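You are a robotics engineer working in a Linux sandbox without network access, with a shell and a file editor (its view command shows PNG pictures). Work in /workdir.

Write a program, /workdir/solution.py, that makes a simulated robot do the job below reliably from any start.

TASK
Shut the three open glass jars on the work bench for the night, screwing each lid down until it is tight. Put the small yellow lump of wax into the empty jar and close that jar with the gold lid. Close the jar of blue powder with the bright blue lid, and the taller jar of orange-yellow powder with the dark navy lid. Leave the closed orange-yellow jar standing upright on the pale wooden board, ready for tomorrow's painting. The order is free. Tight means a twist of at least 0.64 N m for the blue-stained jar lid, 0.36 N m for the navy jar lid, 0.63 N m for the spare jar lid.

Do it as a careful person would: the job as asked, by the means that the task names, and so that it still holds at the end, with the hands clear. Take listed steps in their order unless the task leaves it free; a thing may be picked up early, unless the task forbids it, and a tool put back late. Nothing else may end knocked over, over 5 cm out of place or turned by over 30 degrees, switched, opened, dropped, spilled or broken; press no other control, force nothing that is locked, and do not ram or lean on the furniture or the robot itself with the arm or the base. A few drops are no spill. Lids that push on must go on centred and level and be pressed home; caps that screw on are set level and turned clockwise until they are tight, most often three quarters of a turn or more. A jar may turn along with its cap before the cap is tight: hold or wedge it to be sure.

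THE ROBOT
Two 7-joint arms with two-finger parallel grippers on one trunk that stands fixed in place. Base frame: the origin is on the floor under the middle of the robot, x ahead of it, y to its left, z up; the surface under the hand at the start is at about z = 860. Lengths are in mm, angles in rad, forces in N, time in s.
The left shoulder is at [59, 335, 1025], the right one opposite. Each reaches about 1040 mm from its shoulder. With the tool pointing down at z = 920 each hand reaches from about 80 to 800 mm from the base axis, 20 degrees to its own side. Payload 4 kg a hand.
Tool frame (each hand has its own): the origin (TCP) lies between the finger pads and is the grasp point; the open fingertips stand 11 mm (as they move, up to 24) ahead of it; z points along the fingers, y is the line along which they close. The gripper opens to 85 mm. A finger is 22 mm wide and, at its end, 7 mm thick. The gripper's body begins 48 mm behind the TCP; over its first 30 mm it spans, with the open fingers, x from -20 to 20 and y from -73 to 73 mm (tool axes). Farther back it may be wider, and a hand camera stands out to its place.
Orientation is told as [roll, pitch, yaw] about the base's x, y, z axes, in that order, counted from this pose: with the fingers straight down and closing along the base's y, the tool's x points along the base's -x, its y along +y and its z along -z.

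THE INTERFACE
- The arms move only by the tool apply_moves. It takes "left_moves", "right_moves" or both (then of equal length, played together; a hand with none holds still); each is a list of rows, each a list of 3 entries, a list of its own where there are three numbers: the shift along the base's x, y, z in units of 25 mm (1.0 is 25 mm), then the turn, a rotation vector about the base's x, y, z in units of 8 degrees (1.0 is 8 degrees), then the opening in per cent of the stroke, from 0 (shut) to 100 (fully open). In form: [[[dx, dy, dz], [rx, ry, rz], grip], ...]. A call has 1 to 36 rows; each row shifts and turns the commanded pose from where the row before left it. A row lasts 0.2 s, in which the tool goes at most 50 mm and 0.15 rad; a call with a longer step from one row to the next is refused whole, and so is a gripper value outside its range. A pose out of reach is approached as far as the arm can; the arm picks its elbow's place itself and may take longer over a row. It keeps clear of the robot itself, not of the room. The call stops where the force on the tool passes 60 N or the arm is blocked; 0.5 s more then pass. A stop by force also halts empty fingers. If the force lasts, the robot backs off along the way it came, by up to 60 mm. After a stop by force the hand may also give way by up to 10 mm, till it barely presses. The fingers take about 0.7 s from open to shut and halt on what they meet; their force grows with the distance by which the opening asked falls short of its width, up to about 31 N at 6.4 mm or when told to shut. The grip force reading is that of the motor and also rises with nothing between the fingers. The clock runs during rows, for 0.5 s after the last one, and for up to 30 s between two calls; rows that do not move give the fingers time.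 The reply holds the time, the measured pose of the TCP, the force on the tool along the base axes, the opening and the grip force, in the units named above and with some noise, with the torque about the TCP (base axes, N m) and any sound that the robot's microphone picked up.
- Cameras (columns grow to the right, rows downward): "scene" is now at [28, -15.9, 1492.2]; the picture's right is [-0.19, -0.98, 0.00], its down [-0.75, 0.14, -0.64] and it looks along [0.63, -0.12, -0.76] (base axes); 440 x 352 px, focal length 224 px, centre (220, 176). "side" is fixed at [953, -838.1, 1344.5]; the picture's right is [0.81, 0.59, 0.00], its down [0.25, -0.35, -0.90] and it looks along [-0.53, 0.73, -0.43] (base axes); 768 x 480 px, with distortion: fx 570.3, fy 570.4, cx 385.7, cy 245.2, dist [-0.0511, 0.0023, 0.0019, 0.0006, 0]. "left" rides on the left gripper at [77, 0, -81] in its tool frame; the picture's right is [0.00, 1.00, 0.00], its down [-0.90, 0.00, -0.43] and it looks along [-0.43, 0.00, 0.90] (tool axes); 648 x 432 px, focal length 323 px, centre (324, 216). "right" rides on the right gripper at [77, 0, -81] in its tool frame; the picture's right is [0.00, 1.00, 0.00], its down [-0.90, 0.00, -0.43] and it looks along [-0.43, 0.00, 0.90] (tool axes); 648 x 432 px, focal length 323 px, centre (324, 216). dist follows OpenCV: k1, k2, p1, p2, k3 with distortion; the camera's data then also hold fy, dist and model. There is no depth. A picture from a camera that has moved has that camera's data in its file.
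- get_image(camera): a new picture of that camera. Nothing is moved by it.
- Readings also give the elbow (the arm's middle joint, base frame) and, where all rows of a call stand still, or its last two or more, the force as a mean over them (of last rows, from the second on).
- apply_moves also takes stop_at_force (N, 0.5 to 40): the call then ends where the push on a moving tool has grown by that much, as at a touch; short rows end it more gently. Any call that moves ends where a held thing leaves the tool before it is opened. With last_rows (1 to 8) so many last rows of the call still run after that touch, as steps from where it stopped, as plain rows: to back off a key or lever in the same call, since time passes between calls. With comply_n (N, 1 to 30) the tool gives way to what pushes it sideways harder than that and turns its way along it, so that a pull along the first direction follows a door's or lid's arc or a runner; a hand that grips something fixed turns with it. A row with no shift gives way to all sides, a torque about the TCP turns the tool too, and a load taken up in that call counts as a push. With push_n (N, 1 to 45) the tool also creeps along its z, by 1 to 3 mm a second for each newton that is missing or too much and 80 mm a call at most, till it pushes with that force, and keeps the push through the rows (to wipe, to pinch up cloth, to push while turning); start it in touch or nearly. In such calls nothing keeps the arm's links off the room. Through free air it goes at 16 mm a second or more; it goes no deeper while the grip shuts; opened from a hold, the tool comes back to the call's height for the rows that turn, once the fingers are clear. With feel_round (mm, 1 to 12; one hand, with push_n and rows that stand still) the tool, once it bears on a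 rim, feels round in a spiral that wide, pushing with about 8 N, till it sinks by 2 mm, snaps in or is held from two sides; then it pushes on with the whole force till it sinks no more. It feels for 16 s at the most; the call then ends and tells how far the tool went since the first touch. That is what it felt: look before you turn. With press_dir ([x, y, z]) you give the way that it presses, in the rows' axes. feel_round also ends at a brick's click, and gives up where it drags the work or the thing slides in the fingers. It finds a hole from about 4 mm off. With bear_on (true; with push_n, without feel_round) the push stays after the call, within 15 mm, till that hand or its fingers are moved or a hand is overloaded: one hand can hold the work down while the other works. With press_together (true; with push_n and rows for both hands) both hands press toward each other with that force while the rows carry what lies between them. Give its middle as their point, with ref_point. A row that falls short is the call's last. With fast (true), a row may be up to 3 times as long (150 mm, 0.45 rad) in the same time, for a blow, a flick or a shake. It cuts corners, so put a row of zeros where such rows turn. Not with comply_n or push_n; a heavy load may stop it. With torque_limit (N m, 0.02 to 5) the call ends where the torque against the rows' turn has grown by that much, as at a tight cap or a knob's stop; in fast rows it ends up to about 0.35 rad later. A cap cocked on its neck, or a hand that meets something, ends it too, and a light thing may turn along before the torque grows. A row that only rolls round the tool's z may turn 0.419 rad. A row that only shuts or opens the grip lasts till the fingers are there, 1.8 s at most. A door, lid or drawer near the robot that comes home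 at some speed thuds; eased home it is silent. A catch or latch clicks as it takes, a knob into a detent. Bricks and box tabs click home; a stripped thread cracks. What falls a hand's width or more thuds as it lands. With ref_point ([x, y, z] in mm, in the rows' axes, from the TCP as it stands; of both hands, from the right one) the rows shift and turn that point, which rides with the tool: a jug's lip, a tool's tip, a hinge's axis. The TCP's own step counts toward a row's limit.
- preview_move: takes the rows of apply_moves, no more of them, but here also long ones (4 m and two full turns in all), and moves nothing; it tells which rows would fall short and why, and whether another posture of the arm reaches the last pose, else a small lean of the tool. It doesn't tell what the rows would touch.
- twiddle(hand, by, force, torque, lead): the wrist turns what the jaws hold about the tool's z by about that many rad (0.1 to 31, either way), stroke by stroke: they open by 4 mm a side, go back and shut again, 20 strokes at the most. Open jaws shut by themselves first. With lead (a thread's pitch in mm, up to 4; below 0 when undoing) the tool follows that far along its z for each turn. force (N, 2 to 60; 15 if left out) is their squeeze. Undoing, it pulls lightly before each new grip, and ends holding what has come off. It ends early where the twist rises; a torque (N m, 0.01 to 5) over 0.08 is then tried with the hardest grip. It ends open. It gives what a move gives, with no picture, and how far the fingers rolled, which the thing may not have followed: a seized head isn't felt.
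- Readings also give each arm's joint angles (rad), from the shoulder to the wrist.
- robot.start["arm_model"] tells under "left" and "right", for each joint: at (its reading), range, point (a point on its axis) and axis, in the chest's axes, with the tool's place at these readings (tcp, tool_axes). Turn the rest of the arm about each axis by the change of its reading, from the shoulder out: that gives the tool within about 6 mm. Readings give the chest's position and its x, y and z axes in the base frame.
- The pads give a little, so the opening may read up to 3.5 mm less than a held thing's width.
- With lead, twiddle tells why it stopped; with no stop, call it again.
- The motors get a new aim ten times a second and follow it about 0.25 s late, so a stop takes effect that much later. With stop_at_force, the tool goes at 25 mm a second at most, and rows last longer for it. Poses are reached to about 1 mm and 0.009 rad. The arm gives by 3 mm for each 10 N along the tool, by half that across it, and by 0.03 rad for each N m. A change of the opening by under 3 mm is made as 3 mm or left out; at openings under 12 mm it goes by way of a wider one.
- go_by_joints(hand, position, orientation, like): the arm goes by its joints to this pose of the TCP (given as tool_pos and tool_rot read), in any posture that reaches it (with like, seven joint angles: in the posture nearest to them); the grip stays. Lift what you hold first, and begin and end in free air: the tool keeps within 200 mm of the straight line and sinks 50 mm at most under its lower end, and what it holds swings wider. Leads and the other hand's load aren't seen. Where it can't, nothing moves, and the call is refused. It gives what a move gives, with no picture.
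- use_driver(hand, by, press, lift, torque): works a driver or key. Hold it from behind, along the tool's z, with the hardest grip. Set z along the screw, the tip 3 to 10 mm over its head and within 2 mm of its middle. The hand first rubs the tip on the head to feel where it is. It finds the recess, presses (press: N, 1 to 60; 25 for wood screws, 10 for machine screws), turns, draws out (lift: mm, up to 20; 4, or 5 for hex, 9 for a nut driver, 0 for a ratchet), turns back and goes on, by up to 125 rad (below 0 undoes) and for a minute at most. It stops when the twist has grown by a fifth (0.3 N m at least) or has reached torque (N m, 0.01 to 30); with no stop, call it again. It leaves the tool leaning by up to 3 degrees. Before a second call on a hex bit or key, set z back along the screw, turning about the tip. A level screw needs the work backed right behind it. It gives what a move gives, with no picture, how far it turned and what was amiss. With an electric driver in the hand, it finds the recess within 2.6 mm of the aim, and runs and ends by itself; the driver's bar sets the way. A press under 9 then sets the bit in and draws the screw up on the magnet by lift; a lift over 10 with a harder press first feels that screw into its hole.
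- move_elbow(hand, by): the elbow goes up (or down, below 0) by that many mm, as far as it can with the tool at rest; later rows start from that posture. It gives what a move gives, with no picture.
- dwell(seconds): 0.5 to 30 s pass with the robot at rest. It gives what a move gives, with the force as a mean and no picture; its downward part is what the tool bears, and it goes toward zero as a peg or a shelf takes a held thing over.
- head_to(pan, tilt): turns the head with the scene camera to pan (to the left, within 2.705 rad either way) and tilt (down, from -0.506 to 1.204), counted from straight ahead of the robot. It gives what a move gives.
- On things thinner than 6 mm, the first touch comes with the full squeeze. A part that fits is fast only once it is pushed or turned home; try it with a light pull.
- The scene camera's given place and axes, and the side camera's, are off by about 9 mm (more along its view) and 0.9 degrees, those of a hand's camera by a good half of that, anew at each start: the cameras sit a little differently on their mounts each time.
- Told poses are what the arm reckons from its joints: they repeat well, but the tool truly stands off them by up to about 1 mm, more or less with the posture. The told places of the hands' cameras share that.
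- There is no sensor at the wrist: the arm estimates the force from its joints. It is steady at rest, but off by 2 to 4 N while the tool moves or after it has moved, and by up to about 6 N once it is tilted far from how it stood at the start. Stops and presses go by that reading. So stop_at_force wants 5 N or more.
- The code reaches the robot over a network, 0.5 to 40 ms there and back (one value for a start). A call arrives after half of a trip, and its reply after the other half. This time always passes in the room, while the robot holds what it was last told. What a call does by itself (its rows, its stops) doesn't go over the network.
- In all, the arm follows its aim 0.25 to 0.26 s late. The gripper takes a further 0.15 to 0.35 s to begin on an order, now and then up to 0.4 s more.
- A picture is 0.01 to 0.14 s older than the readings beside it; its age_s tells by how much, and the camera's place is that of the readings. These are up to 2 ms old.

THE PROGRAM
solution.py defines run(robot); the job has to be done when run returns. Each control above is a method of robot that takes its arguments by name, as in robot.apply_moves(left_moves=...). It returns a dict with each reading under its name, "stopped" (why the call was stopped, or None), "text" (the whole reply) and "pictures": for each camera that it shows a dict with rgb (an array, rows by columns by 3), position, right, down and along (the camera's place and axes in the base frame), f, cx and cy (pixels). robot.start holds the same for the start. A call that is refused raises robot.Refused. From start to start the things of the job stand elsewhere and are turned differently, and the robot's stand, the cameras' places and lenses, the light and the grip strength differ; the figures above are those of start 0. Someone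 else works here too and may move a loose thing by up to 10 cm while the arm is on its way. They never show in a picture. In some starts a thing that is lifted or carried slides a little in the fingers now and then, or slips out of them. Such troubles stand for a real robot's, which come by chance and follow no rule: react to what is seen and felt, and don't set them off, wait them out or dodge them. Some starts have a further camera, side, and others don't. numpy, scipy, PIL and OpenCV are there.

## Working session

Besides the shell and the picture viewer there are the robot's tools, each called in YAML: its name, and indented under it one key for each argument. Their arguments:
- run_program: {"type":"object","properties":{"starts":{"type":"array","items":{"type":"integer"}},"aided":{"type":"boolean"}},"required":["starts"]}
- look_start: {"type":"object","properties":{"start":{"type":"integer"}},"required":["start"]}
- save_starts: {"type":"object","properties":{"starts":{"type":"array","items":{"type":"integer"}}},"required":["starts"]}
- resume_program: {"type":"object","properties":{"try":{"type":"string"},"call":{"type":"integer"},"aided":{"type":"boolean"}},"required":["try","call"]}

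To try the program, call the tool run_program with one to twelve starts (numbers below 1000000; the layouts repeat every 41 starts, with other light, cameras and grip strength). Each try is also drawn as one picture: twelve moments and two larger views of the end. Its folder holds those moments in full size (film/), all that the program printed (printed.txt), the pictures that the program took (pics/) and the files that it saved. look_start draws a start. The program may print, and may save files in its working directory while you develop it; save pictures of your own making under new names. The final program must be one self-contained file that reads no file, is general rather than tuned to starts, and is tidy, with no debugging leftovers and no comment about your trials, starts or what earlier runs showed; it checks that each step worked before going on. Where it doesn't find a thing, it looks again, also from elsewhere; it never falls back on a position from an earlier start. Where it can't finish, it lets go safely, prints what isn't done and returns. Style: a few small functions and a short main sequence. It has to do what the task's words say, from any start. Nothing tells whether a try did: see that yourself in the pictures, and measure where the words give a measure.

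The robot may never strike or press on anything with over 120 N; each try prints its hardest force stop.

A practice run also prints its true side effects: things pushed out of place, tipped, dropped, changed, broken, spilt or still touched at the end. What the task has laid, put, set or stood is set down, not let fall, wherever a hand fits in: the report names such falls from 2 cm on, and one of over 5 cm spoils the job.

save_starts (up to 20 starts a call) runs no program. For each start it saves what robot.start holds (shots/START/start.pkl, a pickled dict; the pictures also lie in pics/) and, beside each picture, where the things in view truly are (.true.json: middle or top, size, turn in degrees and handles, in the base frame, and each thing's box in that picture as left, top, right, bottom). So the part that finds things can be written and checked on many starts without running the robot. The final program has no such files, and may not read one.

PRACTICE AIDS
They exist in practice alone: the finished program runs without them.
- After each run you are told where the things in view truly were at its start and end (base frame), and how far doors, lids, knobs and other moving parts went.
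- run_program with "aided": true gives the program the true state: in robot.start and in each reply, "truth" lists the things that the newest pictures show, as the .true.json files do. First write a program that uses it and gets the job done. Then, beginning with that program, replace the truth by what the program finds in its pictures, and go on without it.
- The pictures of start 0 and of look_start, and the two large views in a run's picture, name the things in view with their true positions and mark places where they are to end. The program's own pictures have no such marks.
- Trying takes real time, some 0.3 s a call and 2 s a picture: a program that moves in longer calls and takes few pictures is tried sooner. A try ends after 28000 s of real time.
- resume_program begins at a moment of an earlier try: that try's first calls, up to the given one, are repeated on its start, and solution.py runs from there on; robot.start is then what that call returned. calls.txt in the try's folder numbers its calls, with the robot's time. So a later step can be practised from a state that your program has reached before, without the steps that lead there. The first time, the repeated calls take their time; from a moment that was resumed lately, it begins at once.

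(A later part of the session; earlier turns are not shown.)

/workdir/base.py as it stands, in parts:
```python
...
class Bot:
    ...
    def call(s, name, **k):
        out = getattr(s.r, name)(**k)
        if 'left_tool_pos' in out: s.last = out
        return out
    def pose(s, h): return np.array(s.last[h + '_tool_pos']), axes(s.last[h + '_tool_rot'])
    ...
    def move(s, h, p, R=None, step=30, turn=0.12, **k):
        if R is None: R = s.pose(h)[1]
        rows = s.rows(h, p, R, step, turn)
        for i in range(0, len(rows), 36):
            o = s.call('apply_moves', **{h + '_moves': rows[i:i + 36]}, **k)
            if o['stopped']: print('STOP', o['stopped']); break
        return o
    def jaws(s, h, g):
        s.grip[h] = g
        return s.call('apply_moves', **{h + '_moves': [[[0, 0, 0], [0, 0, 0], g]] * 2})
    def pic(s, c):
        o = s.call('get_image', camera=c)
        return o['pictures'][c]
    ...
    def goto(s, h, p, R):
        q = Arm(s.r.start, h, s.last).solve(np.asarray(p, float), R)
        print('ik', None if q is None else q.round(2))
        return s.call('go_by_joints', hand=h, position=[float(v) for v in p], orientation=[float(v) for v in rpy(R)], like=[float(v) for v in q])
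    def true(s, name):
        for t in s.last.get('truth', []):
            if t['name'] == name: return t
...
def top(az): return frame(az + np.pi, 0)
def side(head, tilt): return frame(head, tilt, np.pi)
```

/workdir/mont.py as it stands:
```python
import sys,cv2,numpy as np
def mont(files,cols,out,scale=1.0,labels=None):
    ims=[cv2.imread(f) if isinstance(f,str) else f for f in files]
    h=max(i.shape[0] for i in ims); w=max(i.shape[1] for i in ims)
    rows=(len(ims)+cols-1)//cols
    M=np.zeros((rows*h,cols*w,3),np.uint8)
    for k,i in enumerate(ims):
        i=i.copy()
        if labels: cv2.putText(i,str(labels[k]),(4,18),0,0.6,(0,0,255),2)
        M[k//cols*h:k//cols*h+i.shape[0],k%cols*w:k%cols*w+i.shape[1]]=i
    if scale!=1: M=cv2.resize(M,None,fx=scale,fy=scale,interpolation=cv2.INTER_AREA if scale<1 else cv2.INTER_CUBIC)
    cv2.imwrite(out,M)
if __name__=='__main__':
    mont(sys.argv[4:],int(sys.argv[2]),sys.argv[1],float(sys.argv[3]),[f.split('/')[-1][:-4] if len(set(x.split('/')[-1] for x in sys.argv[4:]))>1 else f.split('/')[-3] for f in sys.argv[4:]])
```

run_program:
  starts: [0]
  aided: true

```text
start 0: the program ran to its end; ended at 43 s after 33 calls; force stops 0; side effects: spare jar is still touched; spare jar/cap is still touched; picture: runs/004_start0/film.png
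truly, at the start (base frame, mm): wax lump middle [580.0, -327.0, 865.0], turned 104.0 degrees; spare jar middle [407.0, 74.0, 903.0], turned 94.0 degrees; blue pigment jar middle [758.0, 269.0, 903.0], turned -118.0 degrees; ochre pigment jar middle [679.0, 103.0, 918.0], turned 159.0 degrees; birch painting panel middle [442.0, -428.0, 869.0], turned 162.0 degrees; spare jar lid middle [430.0, 250.0, 865.0], turned -90.0 degrees; blue-stained jar lid middle [530.0, 300.0, 865.0], turned -90.0 degrees; navy jar lid middle [490.0, 0.0, 865.0], turned -90.0 degrees; white tissue middle [647.0, -124.0, 861.0], its own corners [[618.0, -50.0, 861.0], [577.0, -162.0, 860.0], [675.0, -198.0, 860.0], [716.0, -86.0, 862.0]], 100% lying open; lilac tissue middle [649.0, -103.0, 860.0], its own corners [[627.0, -26.0, 860.0], [576.0, -135.0, 860.0], [671.0, -179.0, 860.0], [722.0, -71.0, 860.0]], 100% lying open; pigment spoon middle [650.0, 375.0, 867.0], turned 5.0 degrees; pencil middle [671.0, -42.0, 863.0], turned 157.0 degrees
truly, at the end (base frame, mm): wax lump middle [580.0, -327.0, 865.0], turned 104.0 degrees; spare jar middle [407.0, 74.0, 903.0], turned 93.0 degrees; blue pigment jar middle [758.0, 269.0, 903.0], turned -118.0 degrees; ochre pigment jar middle [679.0, 103.0, 918.0], turned 159.0 degrees; birch painting panel middle [442.0, -428.0, 869.0], turned 162.0 degrees; spare jar lid middle [407.0, 74.0, 946.0], turned -90.0 degrees; navy jar lid middle [490.0, 0.0, 865.0], turned -90.0 degrees; blue-stained jar lid middle [530.0, 300.0, 865.0], turned -90.0 degrees; pencil middle [671.0, -42.0, 863.0], turned 157.0 degrees; lilac tissue middle [649.0, -103.0, 860.0], its own corners [[627.0, -26.0, 860.0], [576.0, -135.0, 860.0], [671.0, -179.0, 860.0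], [722.0, -71.0, 860.0]], 100% lying open; white tissue middle [647.0, -124.0, 861.0], its own corners [[618.0, -50.0, 861.0], [577.0, -162.0, 860.0], [675.0, -198.0, 860.0], [716.0, -86.0, 862.0]], 100% lying open; typed paper slip middle [780.0, 109.0, 860.0], its own corners [[784.0, 126.0, 860.0], [771.0, 95.0, 860.0], [776.0, 93.0, 860.0], [789.0, 124.0, 860.0]], 100% lying open; pigment spoon middle [650.0, 375.0, 867.0], turned 5.0 degrees
-3.5] T [0.54, -0.15, 0.5] gap 66.4 30.8 q [0.291, 0.899, -0.119, 2.37, 0.901, -1.344, 0.155] stop None
ik [ 0.21  0.17  0.    1.62 -0.    1.35 -1.52]
 t 29.4 left [430.1, 250.2, 1060.2] [0.003, 0.001, -1.837] F [0.0, 1.0, 0.7] T [-0.28, -0.11, 0.04] gap 85.1 0.0 q [0.216, 0.169, 0.007, 1.625, 0.0, 1.344, -1.513] stop None
 t 32.5 left [430.7, 249.7, 879.7] [0.001, 0.002, -1.831] F [0.8, -0.9, -1.3] T [0.13, 0.07, 0.24] gap 85.1 0.1 q [0.222, 0.387, 0.014, 1.981, -0.005, 0.77, -1.515] stop None
 t 34.6 left [430.5, 249.7, 879.4] [0.001, 0.002, -1.831] F [0.5, -0.9, -1.2] T [0.12, 0.03, 0.23] gap 61.9 30.8 q [0.222, 0.387, 0.014, 1.983, -0.005, 0.77, -1.517] stop None
 t 36.2 left [429.7, 250.0, 1020.8] [0.002, 0.002, -1.829] F [-1.4, 0.1, -0.8] T [-0.04, -0.13, 0.03] gap 61.9 30.8 q [0.23, 0.195, 0.024, 1.723, -0.003, 1.22, -1.518] stop None
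 t 38.0 left [407.1, 74.5, 1019.0] [0.002, -0.005, -1.836] F [-1.4, -0.8, 1.2] T [-0.03, -0.12, 0.12] gap 61.9 31.2 q [0.56, 0.319, -0.093, 1.564, 0.026, 1.257, -1.962] stop None
 t 39.6 left [406.7, 74.2, 972.6] [0.0, 0.002, -1.836] F [0.1, -0.3, -0.6] T [0.11, -0.01, 0.07] gap 61.9 31.0 q [0.571, 0.363, -0.087, 1.66, 0.037, 1.122, -1.972] stop None
-0.5 every row is in reach
-0.8 every row is in reach
-1.1 every row is in reach
-1.5 every row is in reach
0.5 every row is in reach
0.8 every row is in reach
STOP stopped in row 10 (left hand): the force on the tool changed by as much as was asked; the commanded pose now lies on the row's line, as far along as the tool got
time: 42.5
left_tool_pos: [407.4, 73.4, 960.7]
left_tool_rot: [0.005, 0.002, -1.836]
left_wrist_force: [-0.5, -0.2, -0.3]
left_torque: [-0.02, -0.11, -0.11]
left_finger_gap: 61.9
left_grip_force: 31.2
left_joint angles: [0.574, 0.374, -0.084, 1.682, 0.038, 1.082, -1.976]
left_elbow: [192.1, 251.1, 1417.0]
right_tool_pos: [405.7, 69.6, 907.5]
right_tool_rot: [-0.011, 1.344, -1.847]
right_wrist_force: [-1.3, -0.9, -3.5]
right_torque: [0.6, -0.16, 0.52]
right_finger_gap: 66.4
right_grip_force: 30.7
right_joint angles: [0.291, 0.899, -0.12, 2.37, 0.899, -1.346, 0.157]
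right_elbow: [377.0, -241.0, 1286.9]
left joints allow a turn about the tool's z of: [6.109, -1.222]
chest position: [0.0, -0.1, 1024.8]
chest axes: [[1.0, 0.0, 0.0], [0.0, 1.0, 0.0], [0.0, 0.0, 1.0]]
head pan, tilt: [-0.187, 0.871]
stopped in row 10 (left hand): the force on the tool changed by as much as was asked; the commanded pose now lies on the row's line, as far along as the tool got
```

```bash
cd /workdir; R=runs/004_start0; head -6 $R/printed.txt; cat $R/calls.txt | tail -3; P=$R/pics; python3 mont.py v/a.png 3 0.9 $(ls $P/*.png | grep -v 000_ | grep -v side | sed -n '1p;3p;5p;7p;9p;10p;12p;13p;14p')
```

```text
ik [ 0.1   0.33  0.    2.45  1.31 -1.23 -0.36]
 t 9.3 right [384.2, -13.4, 1060.0] [0.012, 1.344, -1.821] F [-0.9, -1.3, -4.1] T [0.75, 0.07, 0.22] gap 85.1 0.0 q [0.082, 0.328, -0.019, 2.449, 1.312, -1.225, -0.358] stop None
 t 10.8 right [388.1, 7.6, 921.6] [-0.012, 1.346, -1.843] F [-1.0, -2.1, -2.8] T [0.29, -0.03, 0.29] gap 85.1 0.0 q [0.152, 0.864, -0.033, 2.484, 1.098, -1.414, 0.197] stop None
 t 14.1 right [406.2, 69.5, 907.5] [-0.016, 1.342, -1.846] F [-0.5, -0.5, -3.9] T [0.5, -0.3, 0.44] gap 85.1 0.0 q [0.29, 0.897, -0.117, 2.365, 0.908, -1.34, 0.148] stop None
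 t 16.0 right [406.0, 69.4, 907.5] [-0.012, 1.344, -1.846] F [-0.7, -1.0, -3.5] T [0.54, -0.15, 0.5] gap 66.4 30.8 q [0.291, 0.899, -0.119, 2.37, 0.901, -1.344, 0.155] stop None
ik [ 0.21  0.17  0.    1.62 -0.    1.35 -1.52]
31 42.5 s get_image
32 42.6 s get_image
33 42.6 s get_image
```

View /workdir/v/a.png

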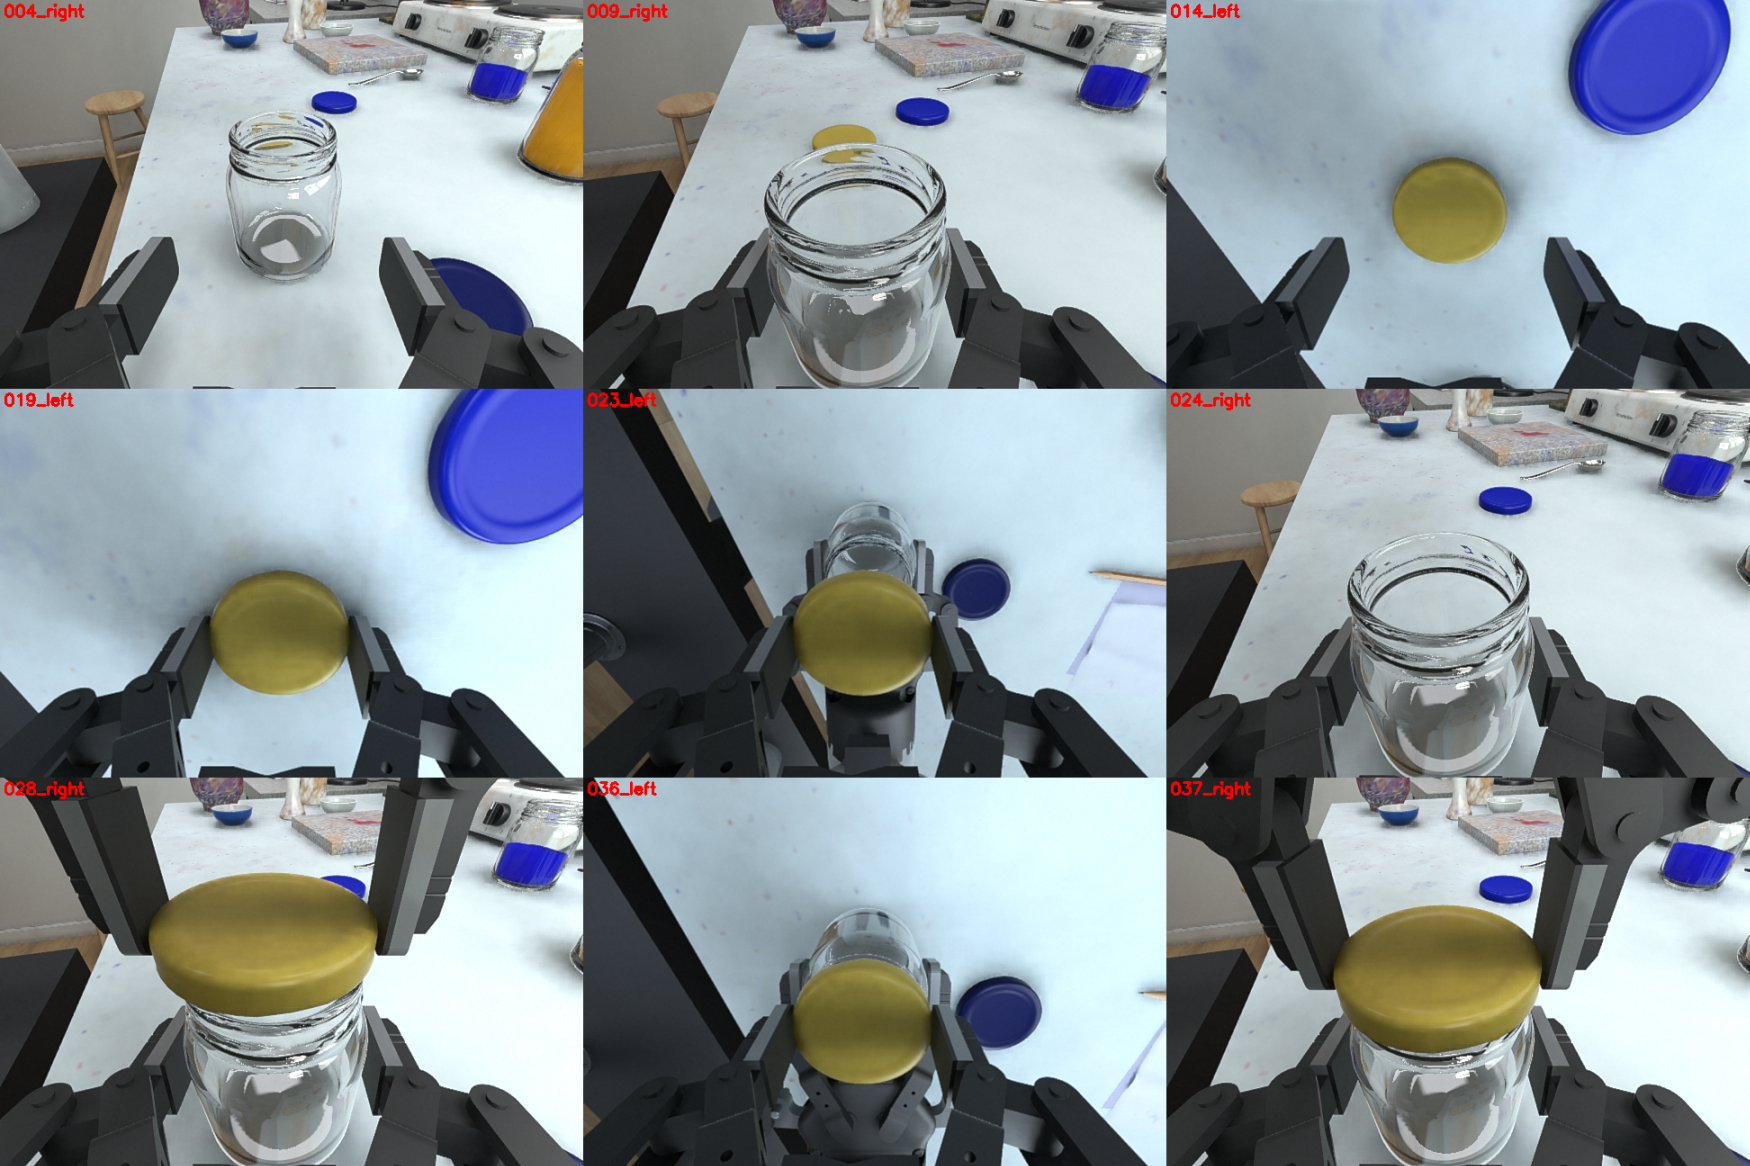

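```bash
cd /workdir; cat > e3.py <<'E'
def run(robot):
    b = Bot(robot); rad = np.radians
    b.call('dwell', seconds=0.5)
    b.grip = {'left': 0, 'right': 0}
    J = np.array([407, 74, 860.]); Z = np.array([0, 0, 1.]); H = rad(75)
    def st(tag):
        l = b.last; t = b.true('spare jar lid'); j = b.true('spare jar')
        print(tag, l['time'], l['left_tool_pos'], l['left_tool_rot'], 'F', l['left_wrist_force'], 'T', l['left_torque'][2], l['right_torque'][2], 'gap', l['left_finger_gap'], l['right_finger_gap'], t and (t['centre'], t['yaw'], t['tilt']), j and (j['centre'], j['yaw'], j['tilt']), l['stopped'], [x for x in l['text'].split('\n') if not x.startswith(('left', 'right', 'chest', 'head', 'time'))])
    st('start')
    b.call('apply_moves', left_moves=[[[0,0,0],[0,0,0],0]]*4, push_n=8); st('push')
    for i in range(8):
        b.jaws('left', 85); st('open')
        p = b.pose('left')[0]; 
        b.move('left', [407, 74, p[2]], top(H + .75), turn=.14); st('back')
        b.jaws('left', 0); st('shut')
        for k in range(3):
            o = b.call('apply_moves', left_moves=[[[0,0,0],[0,0,-np.degrees(.1)/8],0]]*5, push_n=8, torque_limit=0.8); st('  turn')
            if o['stopped']: break
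        if o['stopped']: break
    b.pic('right'); b.pic('left')
    b.call('dwell', seconds=1); st('dwell')
    b.jaws('left', 100); st('open')
    b.move('left', J + 200 * Z); b.pic('right')
E
cat base.py e3.py > solution.py
```

```text
(no output)
```

resume_program:
  try: "004_start0"
  call: 32
  aided: true

```text
start 0: the program ran to its end; ended at 68 s after 18 calls; force stops 0; side effects: spare jar is still touched; picture: runs/005_start0/film.png
truly, at the start (base frame, mm): wax lump middle [580.0, -327.0, 865.0], turned 104.0 degrees; spare jar middle [407.0, 74.0, 903.0], turned 94.0 degrees; blue pigment jar middle [758.0, 269.0, 903.0], turned -118.0 degrees; ochre pigment jar middle [679.0, 103.0, 918.0], turned 159.0 degrees; birch painting panel middle [442.0, -428.0, 869.0], turned 162.0 degrees; spare jar lid middle [430.0, 250.0, 865.0], turned -90.0 degrees; blue-stained jar lid middle [530.0, 300.0, 865.0], turned -90.0 degrees; navy jar lid middle [490.0, 0.0, 865.0], turned -90.0 degrees; white tissue middle [647.0, -124.0, 861.0], its own corners [[618.0, -50.0, 861.0], [577.0, -162.0, 860.0], [675.0, -198.0, 860.0], [716.0, -86.0, 862.0]], 100% lying open; lilac tissue middle [649.0, -103.0, 860.0], its own corners [[627.0, -26.0, 860.0], [576.0, -135.0, 860.0], [671.0, -179.0, 860.0], [722.0, -71.0, 860.0]], 100% lying open; pigment spoon middle [650.0, 375.0, 867.0], turned 5.0 degrees; pencil middle [671.0, -42.0, 863.0], turned 157.0 degrees
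truly, at the end (base frame, mm): wax lump middle [580.0, -327.0, 865.0], turned 104.0 degrees; spare jar middle [407.0, 73.0, 903.0], turned 92.0 degrees; blue pigment jar middle [758.0, 269.0, 903.0], turned -118.0 degrees; ochre pigment jar middle [679.0, 103.0, 918.0], turned 159.0 degrees; birch painting panel middle [442.0, -428.0, 869.0], turned 162.0 degrees; spare jar lid middle [407.0, 73.0, 943.0], turned 178.0 degrees; navy jar lid middle [490.0, 0.0, 865.0], turned -90.0 degrees; blue-stained jar lid middle [530.0, 300.0, 865.0], turned -90.0 degrees; pencil middle [671.0, -42.0, 863.0], turned 157.0 degrees; lilac tissue middle [649.0, -103.0, 860.0], its own corners [[627.0, -26.0, 860.0], [576.0, -135.0, 860.0], [671.0, -179.0, 860.0], [722.0, -71.0, 860.0]], 100% lying open; white tissue middle [647.0, -124.0, 861.0], its own corners [[618.0, -50.0, 861.0], [577.0, -162.0, 860.0], [675.0, -198.0, 860.0], [716.0, -86.0, 862.0]], 100% lying open; typed paper slip middle [780.0, 109.0, 860.0], its own corners [[784.0, 126.0, 860.0], [771.0, 95.0, 860.0], [776.0, 93.0, 860.0], [789.0, 124.0, 860.0]], 100% lying open; pigment spoon middle [650.0, 375.0, 867.0], turned 5.0 degrees
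0, 74.0, 903.0], 93.0, 0) None []
push 45.0 [407.5, 73.8, 960.7] [0.001, 0.0, -1.829] F [-2.0, -0.8, 6.7] T -0.06 0.5 gap 61.9 66.4 ([407.0, 74.0, 946.0], -90.0, 0) ([407.0, 74.0, 903.0], 93.0, 0) None []
open 46.5 [407.6, 73.7, 960.8] [0.0, 0.0, -1.827] F [-0.6, -0.3, -0.2] T -0.08 0.52 gap 72.8 66.4 ([407.0, 74.0, 946.0], -90.0, 0) ([407.0, 74.0, 903.0], 93.0, 0) None []
back 48.2 [406.7, 74.0, 957.4] [0.003, -0.002, -1.082] F [0.1, 0.3, 0.0] T 0.08 0.52 gap 72.8 66.4 ([407.0, 74.0, 946.0], -90.0, 0) ([407.0, 74.0, 903.0], 93.0, 0) None []
shut 50.3 [406.8, 74.1, 957.1] [0.003, 0.0, -1.082] F [0.4, 1.1, 0.8] T 0.05 0.49 gap 60.8 66.4 ([407.0, 74.0, 946.0], -90.0, 0) ([407.0, 74.0, 903.0], 93.0, 0) None []
  turn 51.8 [407.5, 74.2, 955.9] [0.005, -0.002, -1.585] F [1.1, -0.3, 7.2] T -0.03 0.36 gap 60.8 66.4 ([407.0, 74.0, 945.0], -118.0, 0) ([407.0, 74.0, 903.0], 93.0, 0) None []
  turn 53.4 [407.4, 74.2, 954.9] [0.004, 0.0, -2.082] F [0.7, 0.5, 4.9] T 0.06 0.23 gap 60.8 66.4 ([407.0, 73.0, 944.0], -147.0, 0) ([407.0, 73.0, 903.0], 93.0, 0) None []
  turn 55.1 [408.1, 73.9, 954.0] [0.005, -0.002, -2.564] F [2.1, -1.8, 6.0] T 0.58 -0.26 gap 60.8 66.4 ([407.0, 73.0, 944.0], -174.0, 0) ([407.0, 73.0, 903.0], 92.0, 0) None []
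open 56.8 [408.3, 74.2, 954.1] [0.005, -0.002, -2.566] F [0.2, -0.9, 0.6] T 0.01 0.4 gap 72.5 66.4 ([407.0, 74.0, 944.0], -173.0, 0) ([407.0, 74.0, 903.0], 93.0, 0) None []
back 59.6 [405.3, 73.6, 949.7] [-0.007, -0.004, -1.098] F [0.7, -0.9, -0.4] T 0.06 0.39 gap 72.5 66.4 ([407.0, 74.0, 944.0], -173.0, 0) ([407.0, 74.0, 903.0], 93.0, 0) None []
shut 61.7 [406.3, 74.4, 950.1] [-0.002, -0.002, -1.099] F [2.5, -1.1, 1.5] T 0.11 0.43 gap 61.6 66.4 ([407.0, 73.0, 944.0], -173.0, 0) ([407.0, 73.0, 903.0], 93.0, 0) None []
  turn 63.5 [407.2, 74.4, 948.9] [0.0, -0.003, -1.394] F [2.8, 0.8, 1.1] T -0.18 0.35 gap 60.5 66.4 ([407.0, 73.0, 943.0], 179.0, 0) ([407.0, 73.0, 903.0], 92.0, 0) stopped in row 5 (left hand): the torque grew by the amount asked; the commanded pose is now the measured one ['stopped in row 5 (left hand): the torque grew by the amount asked; the commanded pose is now the measured one']
dwell 65.1 [407.2, 74.5, 948.9] [0.0, -0.003, -1.394] F [2.0, 1.0, 0.7] T -0.15 0.34 gap 60.5 66.4 ([407.0, 73.0, 943.0], 179.0, 0) ([407.0, 73.0, 903.0], 92.0, 0) None []
open 66.5 [407.2, 74.5, 948.9] [0.0, -0.003, -1.386] F [2.2, 0.1, -0.1] T -0.06 0.29 gap 85.1 66.4 ([408.0, 73.0, 943.0], 178.0, 0) ([408.0, 73.0, 903.0], 92.0, 0) None []
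```

```bash
cd /workdir; cat > e3.py <<'E'
def run(robot):
    b = Bot(robot); rad = np.radians
    b.call('dwell', seconds=0.5)
    b.grip = {'left': 0, 'right': 0}
    J = np.array([407, 74, 860.]); Z = np.array([0, 0, 1.]); H = rad(75)
    def st(tag):
        l = b.last; t = b.true('spare jar lid'); j = b.true('spare jar')
        print(tag, l['left_tool_pos'][2], l['left_tool_rot'][2], 'Fz', l['left_wrist_force'][2], 'T', l['left_torque'][2], l['right_torque'][2], l['left_finger_gap'], t and (t['centre'][2], t['yaw']), j and j['yaw'], l['stopped'], [x for x in l['text'].split('\n') if not x.startswith(('left', 'right', 'chest', 'head', 'time'))])
    st('start')
    b.jaws('left', 85); st('open')
    b.move('left', [407, 74, 961], top(H + .95), turn=.14); st('back')
    b.jaws('left', 0); st('shut')
    for k in range(8):
        o = b.call('apply_moves', left_moves=[[[0,0,0],[0,0,-np.degrees(.075)/8],0]]*2, push_n=8); st('  turn')
    for k in range(22):
        o = b.call('apply_moves', left_moves=[[[0,0,0],[0,0,-np.degrees(.035)/8],0]]); st('  fine')
    b.pic('right'); b.pic('left')
    b.call('dwell', seconds=1); st('dwell')
    b.jaws('left', 100); st('open')
    b.move('left', J + 200 * Z); b.pic('right')
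E
cat base.py e3.py > solution.py
```

```text
(no output)
```

resume_program:
  try: "004_start0"
  call: 32
  aided: true

```text
start 0: the program ran to its end; ended at 77 s after 40 calls; force stops 0; side effects: spare jar is still touched; picture: runs/006_start0/film.png
truly, at the start (base frame, mm): wax lump middle [580.0, -327.0, 865.0], turned 104.0 degrees; spare jar middle [407.0, 74.0, 903.0], turned 94.0 degrees; blue pigment jar middle [758.0, 269.0, 903.0], turned -118.0 degrees; ochre pigment jar middle [679.0, 103.0, 918.0], turned 159.0 degrees; birch painting panel middle [442.0, -428.0, 869.0], turned 162.0 degrees; spare jar lid middle [430.0, 250.0, 865.0], turned -90.0 degrees; blue-stained jar lid middle [530.0, 300.0, 865.0], turned -90.0 degrees; navy jar lid middle [490.0, 0.0, 865.0], turned -90.0 degrees; white tissue middle [647.0, -124.0, 861.0], its own corners [[618.0, -50.0, 861.0], [577.0, -162.0, 860.0], [675.0, -198.0, 860.0], [716.0, -86.0, 862.0]], 100% lying open; lilac tissue middle [649.0, -103.0, 860.0], its own corners [[627.0, -26.0, 860.0], [576.0, -135.0, 860.0], [671.0, -179.0, 860.0], [722.0, -71.0, 860.0]], 100% lying open; pigment spoon middle [650.0, 375.0, 867.0], turned 5.0 degrees; pencil middle [671.0, -42.0, 863.0], turned 157.0 degrees
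truly, at the end (base frame, mm): wax lump middle [580.0, -327.0, 865.0], turned 104.0 degrees; spare jar middle [407.0, 74.0, 903.0], turned 92.0 degrees; blue pigment jar middle [758.0, 269.0, 903.0], turned -118.0 degrees; ochre pigment jar middle [679.0, 103.0, 918.0], turned 159.0 degrees; birch painting panel middle [442.0, -428.0, 869.0], turned 162.0 degrees; spare jar lid middle [407.0, 73.0, 943.0], turned 179.0 degrees; navy jar lid middle [490.0, 0.0, 865.0], turned -90.0 degrees; blue-stained jar lid middle [530.0, 300.0, 865.0], turned -90.0 degrees; pencil middle [671.0, -42.0, 863.0], turned 157.0 degrees; lilac tissue middle [649.0, -103.0, 860.0], its own corners [[627.0, -26.0, 860.0], [576.0, -135.0, 860.0], [671.0, -179.0, 860.0], [722.0, -71.0, 860.0]], 100% lying open; white tissue middle [647.0, -124.0, 861.0], its own corners [[618.0, -50.0, 861.0], [577.0, -162.0, 860.0], [675.0, -198.0, 860.0], [716.0, -86.0, 862.0]], 100% lying open; typed paper slip middle [780.0, 109.0, 860.0], its own corners [[784.0, 126.0, 860.0], [771.0, 95.0, 860.0], [776.0, 93.0, 860.0], [789.0, 124.0, 860.0]], 100% lying open; pigment spoon middle [650.0, 375.0, 867.0], turned 5.0 degrees
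 (946.0, -90.0) 93.0 None []
back 960.8 -0.88 Fz 0.7 T -0.03 0.51 72.8 (946.0, -90.0) 93.0 None []
shut 961.2 -0.88 Fz 3.3 T -0.03 0.48 61.9 (946.0, -90.0) 93.0 None []
  turn 960.8 -1.033 Fz 6.6 T 0.11 0.53 61.9 (946.0, -99.0) 93.0 None []
  turn 960.5 -1.182 Fz 11.5 T 0.02 0.54 61.9 (946.0, -107.0) 93.0 None []
  turn 960.3 -1.33 Fz 5.6 T 0.08 0.37 61.9 (945.0, -116.0) 93.0 None []
  turn 960.0 -1.482 Fz 8.7 T 0.02 0.42 61.9 (945.0, -124.0) 93.0 None []
  turn 959.7 -1.628 Fz 7.0 T -0.1 0.39 61.9 (945.0, -133.0) 93.0 None []
  turn 959.4 -1.78 Fz 6.6 T 0.24 0.34 61.9 (945.0, -141.0) 93.0 None []
  turn 959.1 -1.93 Fz 8.0 T 0.08 0.46 61.9 (944.0, -150.0) 93.0 None []
  turn 958.9 -2.078 Fz 7.4 T 0.15 0.35 61.9 (944.0, -159.0) 93.0 None []
  fine 958.9 -2.107 Fz 7.2 T 0.1 0.4 61.9 (944.0, -160.0) 93.0 None []
  fine 958.8 -2.141 Fz 7.9 T 0.31 0.1 61.9 (944.0, -162.0) 93.0 None []
  fine 958.7 -2.178 Fz 7.7 T 0.4 0.05 61.9 (944.0, -164.0) 93.0 None []
  fine 958.6 -2.212 Fz 7.6 T 0.53 0.15 61.9 (944.0, -166.0) 93.0 None []
  fine 958.6 -2.243 Fz 4.2 T 0.36 0.12 61.9 (944.0, -168.0) 93.0 None []
  fine 958.5 -2.278 Fz 5.4 T 0.54 -0.02 61.9 (944.0, -170.0) 92.0 None []
  fine 958.4 -2.309 Fz 4.3 T 0.66 -0.02 61.9 (944.0, -172.0) 92.0 None []
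  fine 957.9 -2.351 Fz 4.9 T 0.58 -0.05 61.9 (944.0, -172.0) 92.0 None []
  fine 957.6 -2.384 Fz 4.7 T 0.47 0.04 61.9 (944.0, -172.0) 92.0 None []
  fine 957.3 -2.421 Fz 3.4 T 0.43 0.04 61.6 (944.0, -172.0) 92.0 None []
  fine 957.1 -2.459 Fz 4.3 T 0.38 0.12 61.3 (944.0, -172.0) 93.0 None []
  fine 957.0 -2.496 Fz 4.3 T 0.09 0.29 61.3 (944.0, -172.0) 93.0 None []
  fine 956.9 -2.531 Fz 5.1 T 0.35 0.06 60.8 (944.0, -172.0) 93.0 None []
  fine 956.8 -2.559 Fz 3.6 T 0.51 -0.17 60.5 (944.0, -173.0) 92.0 None []
  fine 956.7 -2.592 Fz 4.0 T 0.65 -0.23 60.5 (944.0, -175.0) 92.0 None []
  fine 956.6 -2.625 Fz 3.2 T 0.64 -0.3 60.5 (943.0, -177.0) 92.0 None []
  fine 956.5 -2.66 Fz 6.5 T 0.61 -0.34 60.5 (943.0, -179.0) 92.0 None []
  fine 956.5 -2.693 Fz 2.1 T 0.68 -0.43 60.5 (943.0, 180.0) 92.0 None []
  fine 956.4 -2.724 Fz 3.7 T 0.71 -0.39 60.5 (943.0, 178.0) 92.0 None []
  fine 956.3 -2.753 Fz 3.1 T 0.98 -0.57 60.8 (943.0, 177.0) 91.0 None []
  fine 956.1 -2.787 Fz 1.8 T 0.81 -0.48 61.3 (943.0, 178.0) 91.0 None []
  fine 956.0 -2.822 Fz 3.4 T 0.92 -0.6 61.3 (943.0, 177.0) 91.0 None []
dwell 956.0 -2.826 Fz 3.2 T 0.78 -0.45 61.3 (943.0, 177.0) 91.0 None []
open 955.2 -2.859 Fz -1.0 T -0.01 0.31 85.1 (943.0, 179.0) 92.0 None []
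```

```bash
cd /workdir; sed -n 18,26p runs/004_start0/calls.txt; cat > e3.py <<'E'
def run(robot):
    b = Bot(robot); rad = np.radians
    b.call('dwell', seconds=0.5)
    b.grip = {'left': 0, 'right': 0}
    J = np.array([407, 74, 860.]); Z = np.array([0, 0, 1.]); H = rad(75)
    def st(tag):
        l = b.last; t = b.true('spare jar lid'); j = b.true('spare jar')
        print(tag, l['left_tool_pos'], l['left_tool_rot'][2], 'F', l['left_wrist_force'], 'T', l['left_torque'], l['right_torque'][2], l['left_finger_gap'], t and (t['centre'], t['yaw'], t['tilt']), j and j['yaw'], (l['stopped'] or '')[:50], [x[:80] for x in l['text'].split('\n') if not x.startswith(('left', 'right', 'chest', 'head', 'time', 'stopped'))])
    st('start')
    d = np.array([np.cos(H), np.sin(H), 0]); e = np.array([-d[1], d[0], 0])
    for off in (6 * d, 4.5 * d, 3 * d, 4 * e, 2 * d):
        b.move('left', J + off + 114 * Z, top(H))
        b.move('left', J + off + 114 * Z, top(H))
        b.move('left', J + off + 92 * Z, top(H), step=2, stop_at_force=8); st(str(off.round(1)))
        b.call('apply_moves', left_moves=[[[0,0,0],[0,0,0],0]]*4, push_n=8); st('   push')
        b.pic('right')
        b.move('left', b.pose('left')[0] + 12 * Z); st('   up')
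E
cat base.py e3.py > solution.py
```

```text
18 38.0 s apply_moves
19 38.0 s get_image
20 38.1 s get_image
21 39.6 s apply_moves
22 39.6 s get_image
23 39.7 s get_image
24 39.7 s preview_move
25 39.8 s preview_move
26 39.8 s preview_move
```

resume_program:
  try: "004_start0"
  call: 23
  aided: true

```text
start 0: the program ran to its end; ended at 71 s after 31 calls; force stops 0; side effects: spare jar is still touched; spare jar/cap is still touched; picture: runs/007_start0/film.png
truly, at the start (base frame, mm): wax lump middle [580.0, -327.0, 865.0], turned 104.0 degrees; spare jar middle [407.0, 74.0, 903.0], turned 94.0 degrees; blue pigment jar middle [758.0, 269.0, 903.0], turned -118.0 degrees; ochre pigment jar middle [679.0, 103.0, 918.0], turned 159.0 degrees; birch painting panel middle [442.0, -428.0, 869.0], turned 162.0 degrees; spare jar lid middle [430.0, 250.0, 865.0], turned -90.0 degrees; blue-stained jar lid middle [530.0, 300.0, 865.0], turned -90.0 degrees; navy jar lid middle [490.0, 0.0, 865.0], turned -90.0 degrees; white tissue middle [647.0, -124.0, 861.0], its own corners [[618.0, -50.0, 861.0], [577.0, -162.0, 860.0], [675.0, -198.0, 860.0], [716.0, -86.0, 862.0]], 100% lying open; lilac tissue middle [649.0, -103.0, 860.0], its own corners [[627.0, -26.0, 860.0], [576.0, -135.0, 860.0], [671.0, -179.0, 860.0], [722.0, -71.0, 860.0]], 100% lying open; pigment spoon middle [650.0, 375.0, 867.0], turned 5.0 degrees; pencil middle [671.0, -42.0, 863.0], turned 157.0 degrees
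truly, at the end (base frame, mm): wax lump middle [580.0, -327.0, 865.0], turned 104.0 degrees; spare jar middle [408.0, 73.0, 903.0], turned 93.0 degrees; blue pigment jar middle [758.0, 269.0, 903.0], turned -118.0 degrees; ochre pigment jar middle [679.0, 103.0, 918.0], turned 159.0 degrees; birch painting panel middle [442.0, -428.0, 869.0], turned 162.0 degrees; spare jar lid middle [407.0, 76.0, 956.0], turned -90.0 degrees; navy jar lid middle [490.0, 0.0, 865.0], turned -90.0 degrees; blue-stained jar lid middle [530.0, 300.0, 865.0], turned -90.0 degrees; pencil middle [671.0, -42.0, 863.0], turned 157.0 degrees; lilac tissue middle [649.0, -103.0, 860.0], its own corners [[627.0, -26.0, 860.0], [576.0, -135.0, 860.0], [671.0, -179.0, 860.0], [722.0, -71.0, 860.0]], 100% lying open; white tissue middle [647.0, -124.0, 861.0], its own corners [[618.0, -50.0, 861.0], [577.0, -162.0, 860.0], [675.0, -198.0, 860.0], [716.0, -86.0, 862.0]], 100% lying open; typed paper slip middle [780.0, 109.0, 860.0], its own corners [[784.0, 126.0, 860.0], [771.0, 95.0, 860.0], [776.0, 93.0, 860.0], [789.0, 124.0, 860.0]], 100% lying open; pigment spoon middle [650.0, 375.0, 867.0], turned 5.0 degrees
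 0.5 61.9 ([408.0, 80.0, 956.0], -90.0, 12) 93.0  []
STOP stopped in row 11 (left hand): the force on the tool changed by as much as was asked; the commanded pose now lies on the row's line, as far along as the tool got
[1.2 4.3 0. ] [408.6, 78.2, 961.7] -1.834 F [-0.3, 1.6, 1.6] T [-0.31, -0.01, -0.01] 0.46 61.9 ([409.0, 78.0, 948.0], -90.0, 12) 93.0 stopped in row 11 (left hand): the force on the to []
   push [408.8, 78.0, 961.5] -1.834 F [-0.4, 2.7, 8.1] T [-0.25, 0.01, -0.01] 0.39 61.9 ([409.0, 78.0, 948.0], -90.0, 12) 93.0  []
   up [408.1, 78.3, 969.4] -1.834 F [-0.6, 0.1, 0.3] T [0.03, -0.11, -0.01] 0.48 61.9 ([408.0, 79.0, 955.0], -90.0, 12) 93.0  []
STOP stopped in row 11 (left hand): the force on the tool changed by as much as was asked; the commanded pose now lies on the row's line, as far along as the tool got
[0.8 2.9 0. ] [408.6, 76.2, 962.8] -1.829 F [0.0, -1.2, 0.2] T [0.0, -0.09, -0.05] 0.49 61.9 ([409.0, 76.0, 949.0], -90.0, 6) 93.0 stopped in row 11 (left hand): the force on the to []
   push [408.6, 76.1, 962.6] -1.829 F [-0.7, -0.2, 9.0] T [0.15, 0.07, -0.06] 0.6 61.9 ([409.0, 76.0, 949.0], -90.0, 6) 93.0  []
   up [408.1, 76.7, 970.1] -1.829 F [-0.8, -0.8, -2.1] T [0.09, 0.02, 0.01] 0.47 61.9 ([408.0, 77.0, 956.0], -90.0, 6) 93.0  []
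STOP stopped in row 8 (left hand): the force on the tool changed by as much as was asked; the commanded pose now lies on the row's line, as far along as the tool got
[-3.9  1.   0. ] [402.9, 74.9, 964.6] -1.838 F [-0.8, -0.8, -0.6] T [0.12, -0.12, 0.16] 0.43 61.9 ([403.0, 75.0, 951.0], -90.0, 0) 93.0 stopped in row 8 (left hand): the force on the too []
   push [403.4, 74.6, 964.5] -1.838 F [-1.4, 1.2, 8.5] T [-0.01, -0.07, 0.17] 0.42 61.9 ([404.0, 75.0, 951.0], -90.0, 0) 93.0  []
   up [402.8, 75.1, 971.7] -1.838 F [0.3, -0.6, -0.9] T [0.07, 0.2, 0.16] 0.44 61.9 ([403.0, 75.0, 958.0], -90.0, 0) 93.0  []
STOP stopped in row 10 (left hand): the force on the tool changed by as much as was asked; the commanded pose now lies on the row's line, as far along as the tool got
[0.5 1.9 0. ] [408.2, 75.2, 962.2] -1.835 F [-1.1, 0.0, 0.7] T [-0.15, -0.04, -0.02] 0.45 61.9 ([408.0, 75.0, 949.0], -90.0, 5) 93.0 stopped in row 10 (left hand): the force on the to []
   push [408.1, 75.2, 962.1] -1.835 F [-0.5, 0.6, 9.0] T [-0.05, 0.11, -0.02] 0.29 61.9 ([408.0, 75.0, 948.0], -90.0, 5) 93.0  []
   up [407.5, 75.5, 969.3] -1.835 F [0.2, 1.0, -0.4] T [-0.15, 0.13, 0.02] 0.45 61.9 ([407.0, 76.0, 956.0], -90.0, 5) 93.0  []
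```

```bash
cd /workdir; cat > e4.py <<'E'
import time
def run(robot):
    b = Bot(robot); rad = np.radians
    S = {'left': [((300, 280, 1190), -10, 30), ((500, 340, 1180), 10, 45), ((680, 250, 1160), -10, 45), ((620, 60, 1150), -25, 35), ((420, 60, 1170), -50, 15), ((330, 330, 1180), 0, 10)],
         'right': [((300, -280, 1190), 10, 30), ((500, -400, 1180), -10, 45), ((680, -300, 1160), 10, 45), ((620, -100, 1150), 25, 35), ((420, -80, 1170), 50, 15), ((330, -330, 1180), 0, 10)]}
    p, hd, t = S['right'][0]
    b.goto('right', p, side(rad(hd), rad(t))); 
    for h in ('left', 'right'):
        for i, (p, hd, t) in enumerate(S[h]):
            t0 = time.time()
            if i == 0:
                if h == 'left': b.goto(h, p, side(rad(hd), rad(t)))
            else: b.move(h, p, side(rad(hd), rad(t)), step=45, turn=.14)
            t1 = time.time()
            b.pic(h); print(h, b.last['time'], b.last[h + '_joint angles'], round(t1 - t0, 1), round(time.time() - t1, 1))
E
cat base.py e4.py > solution.py
```

```text
(no output)
```

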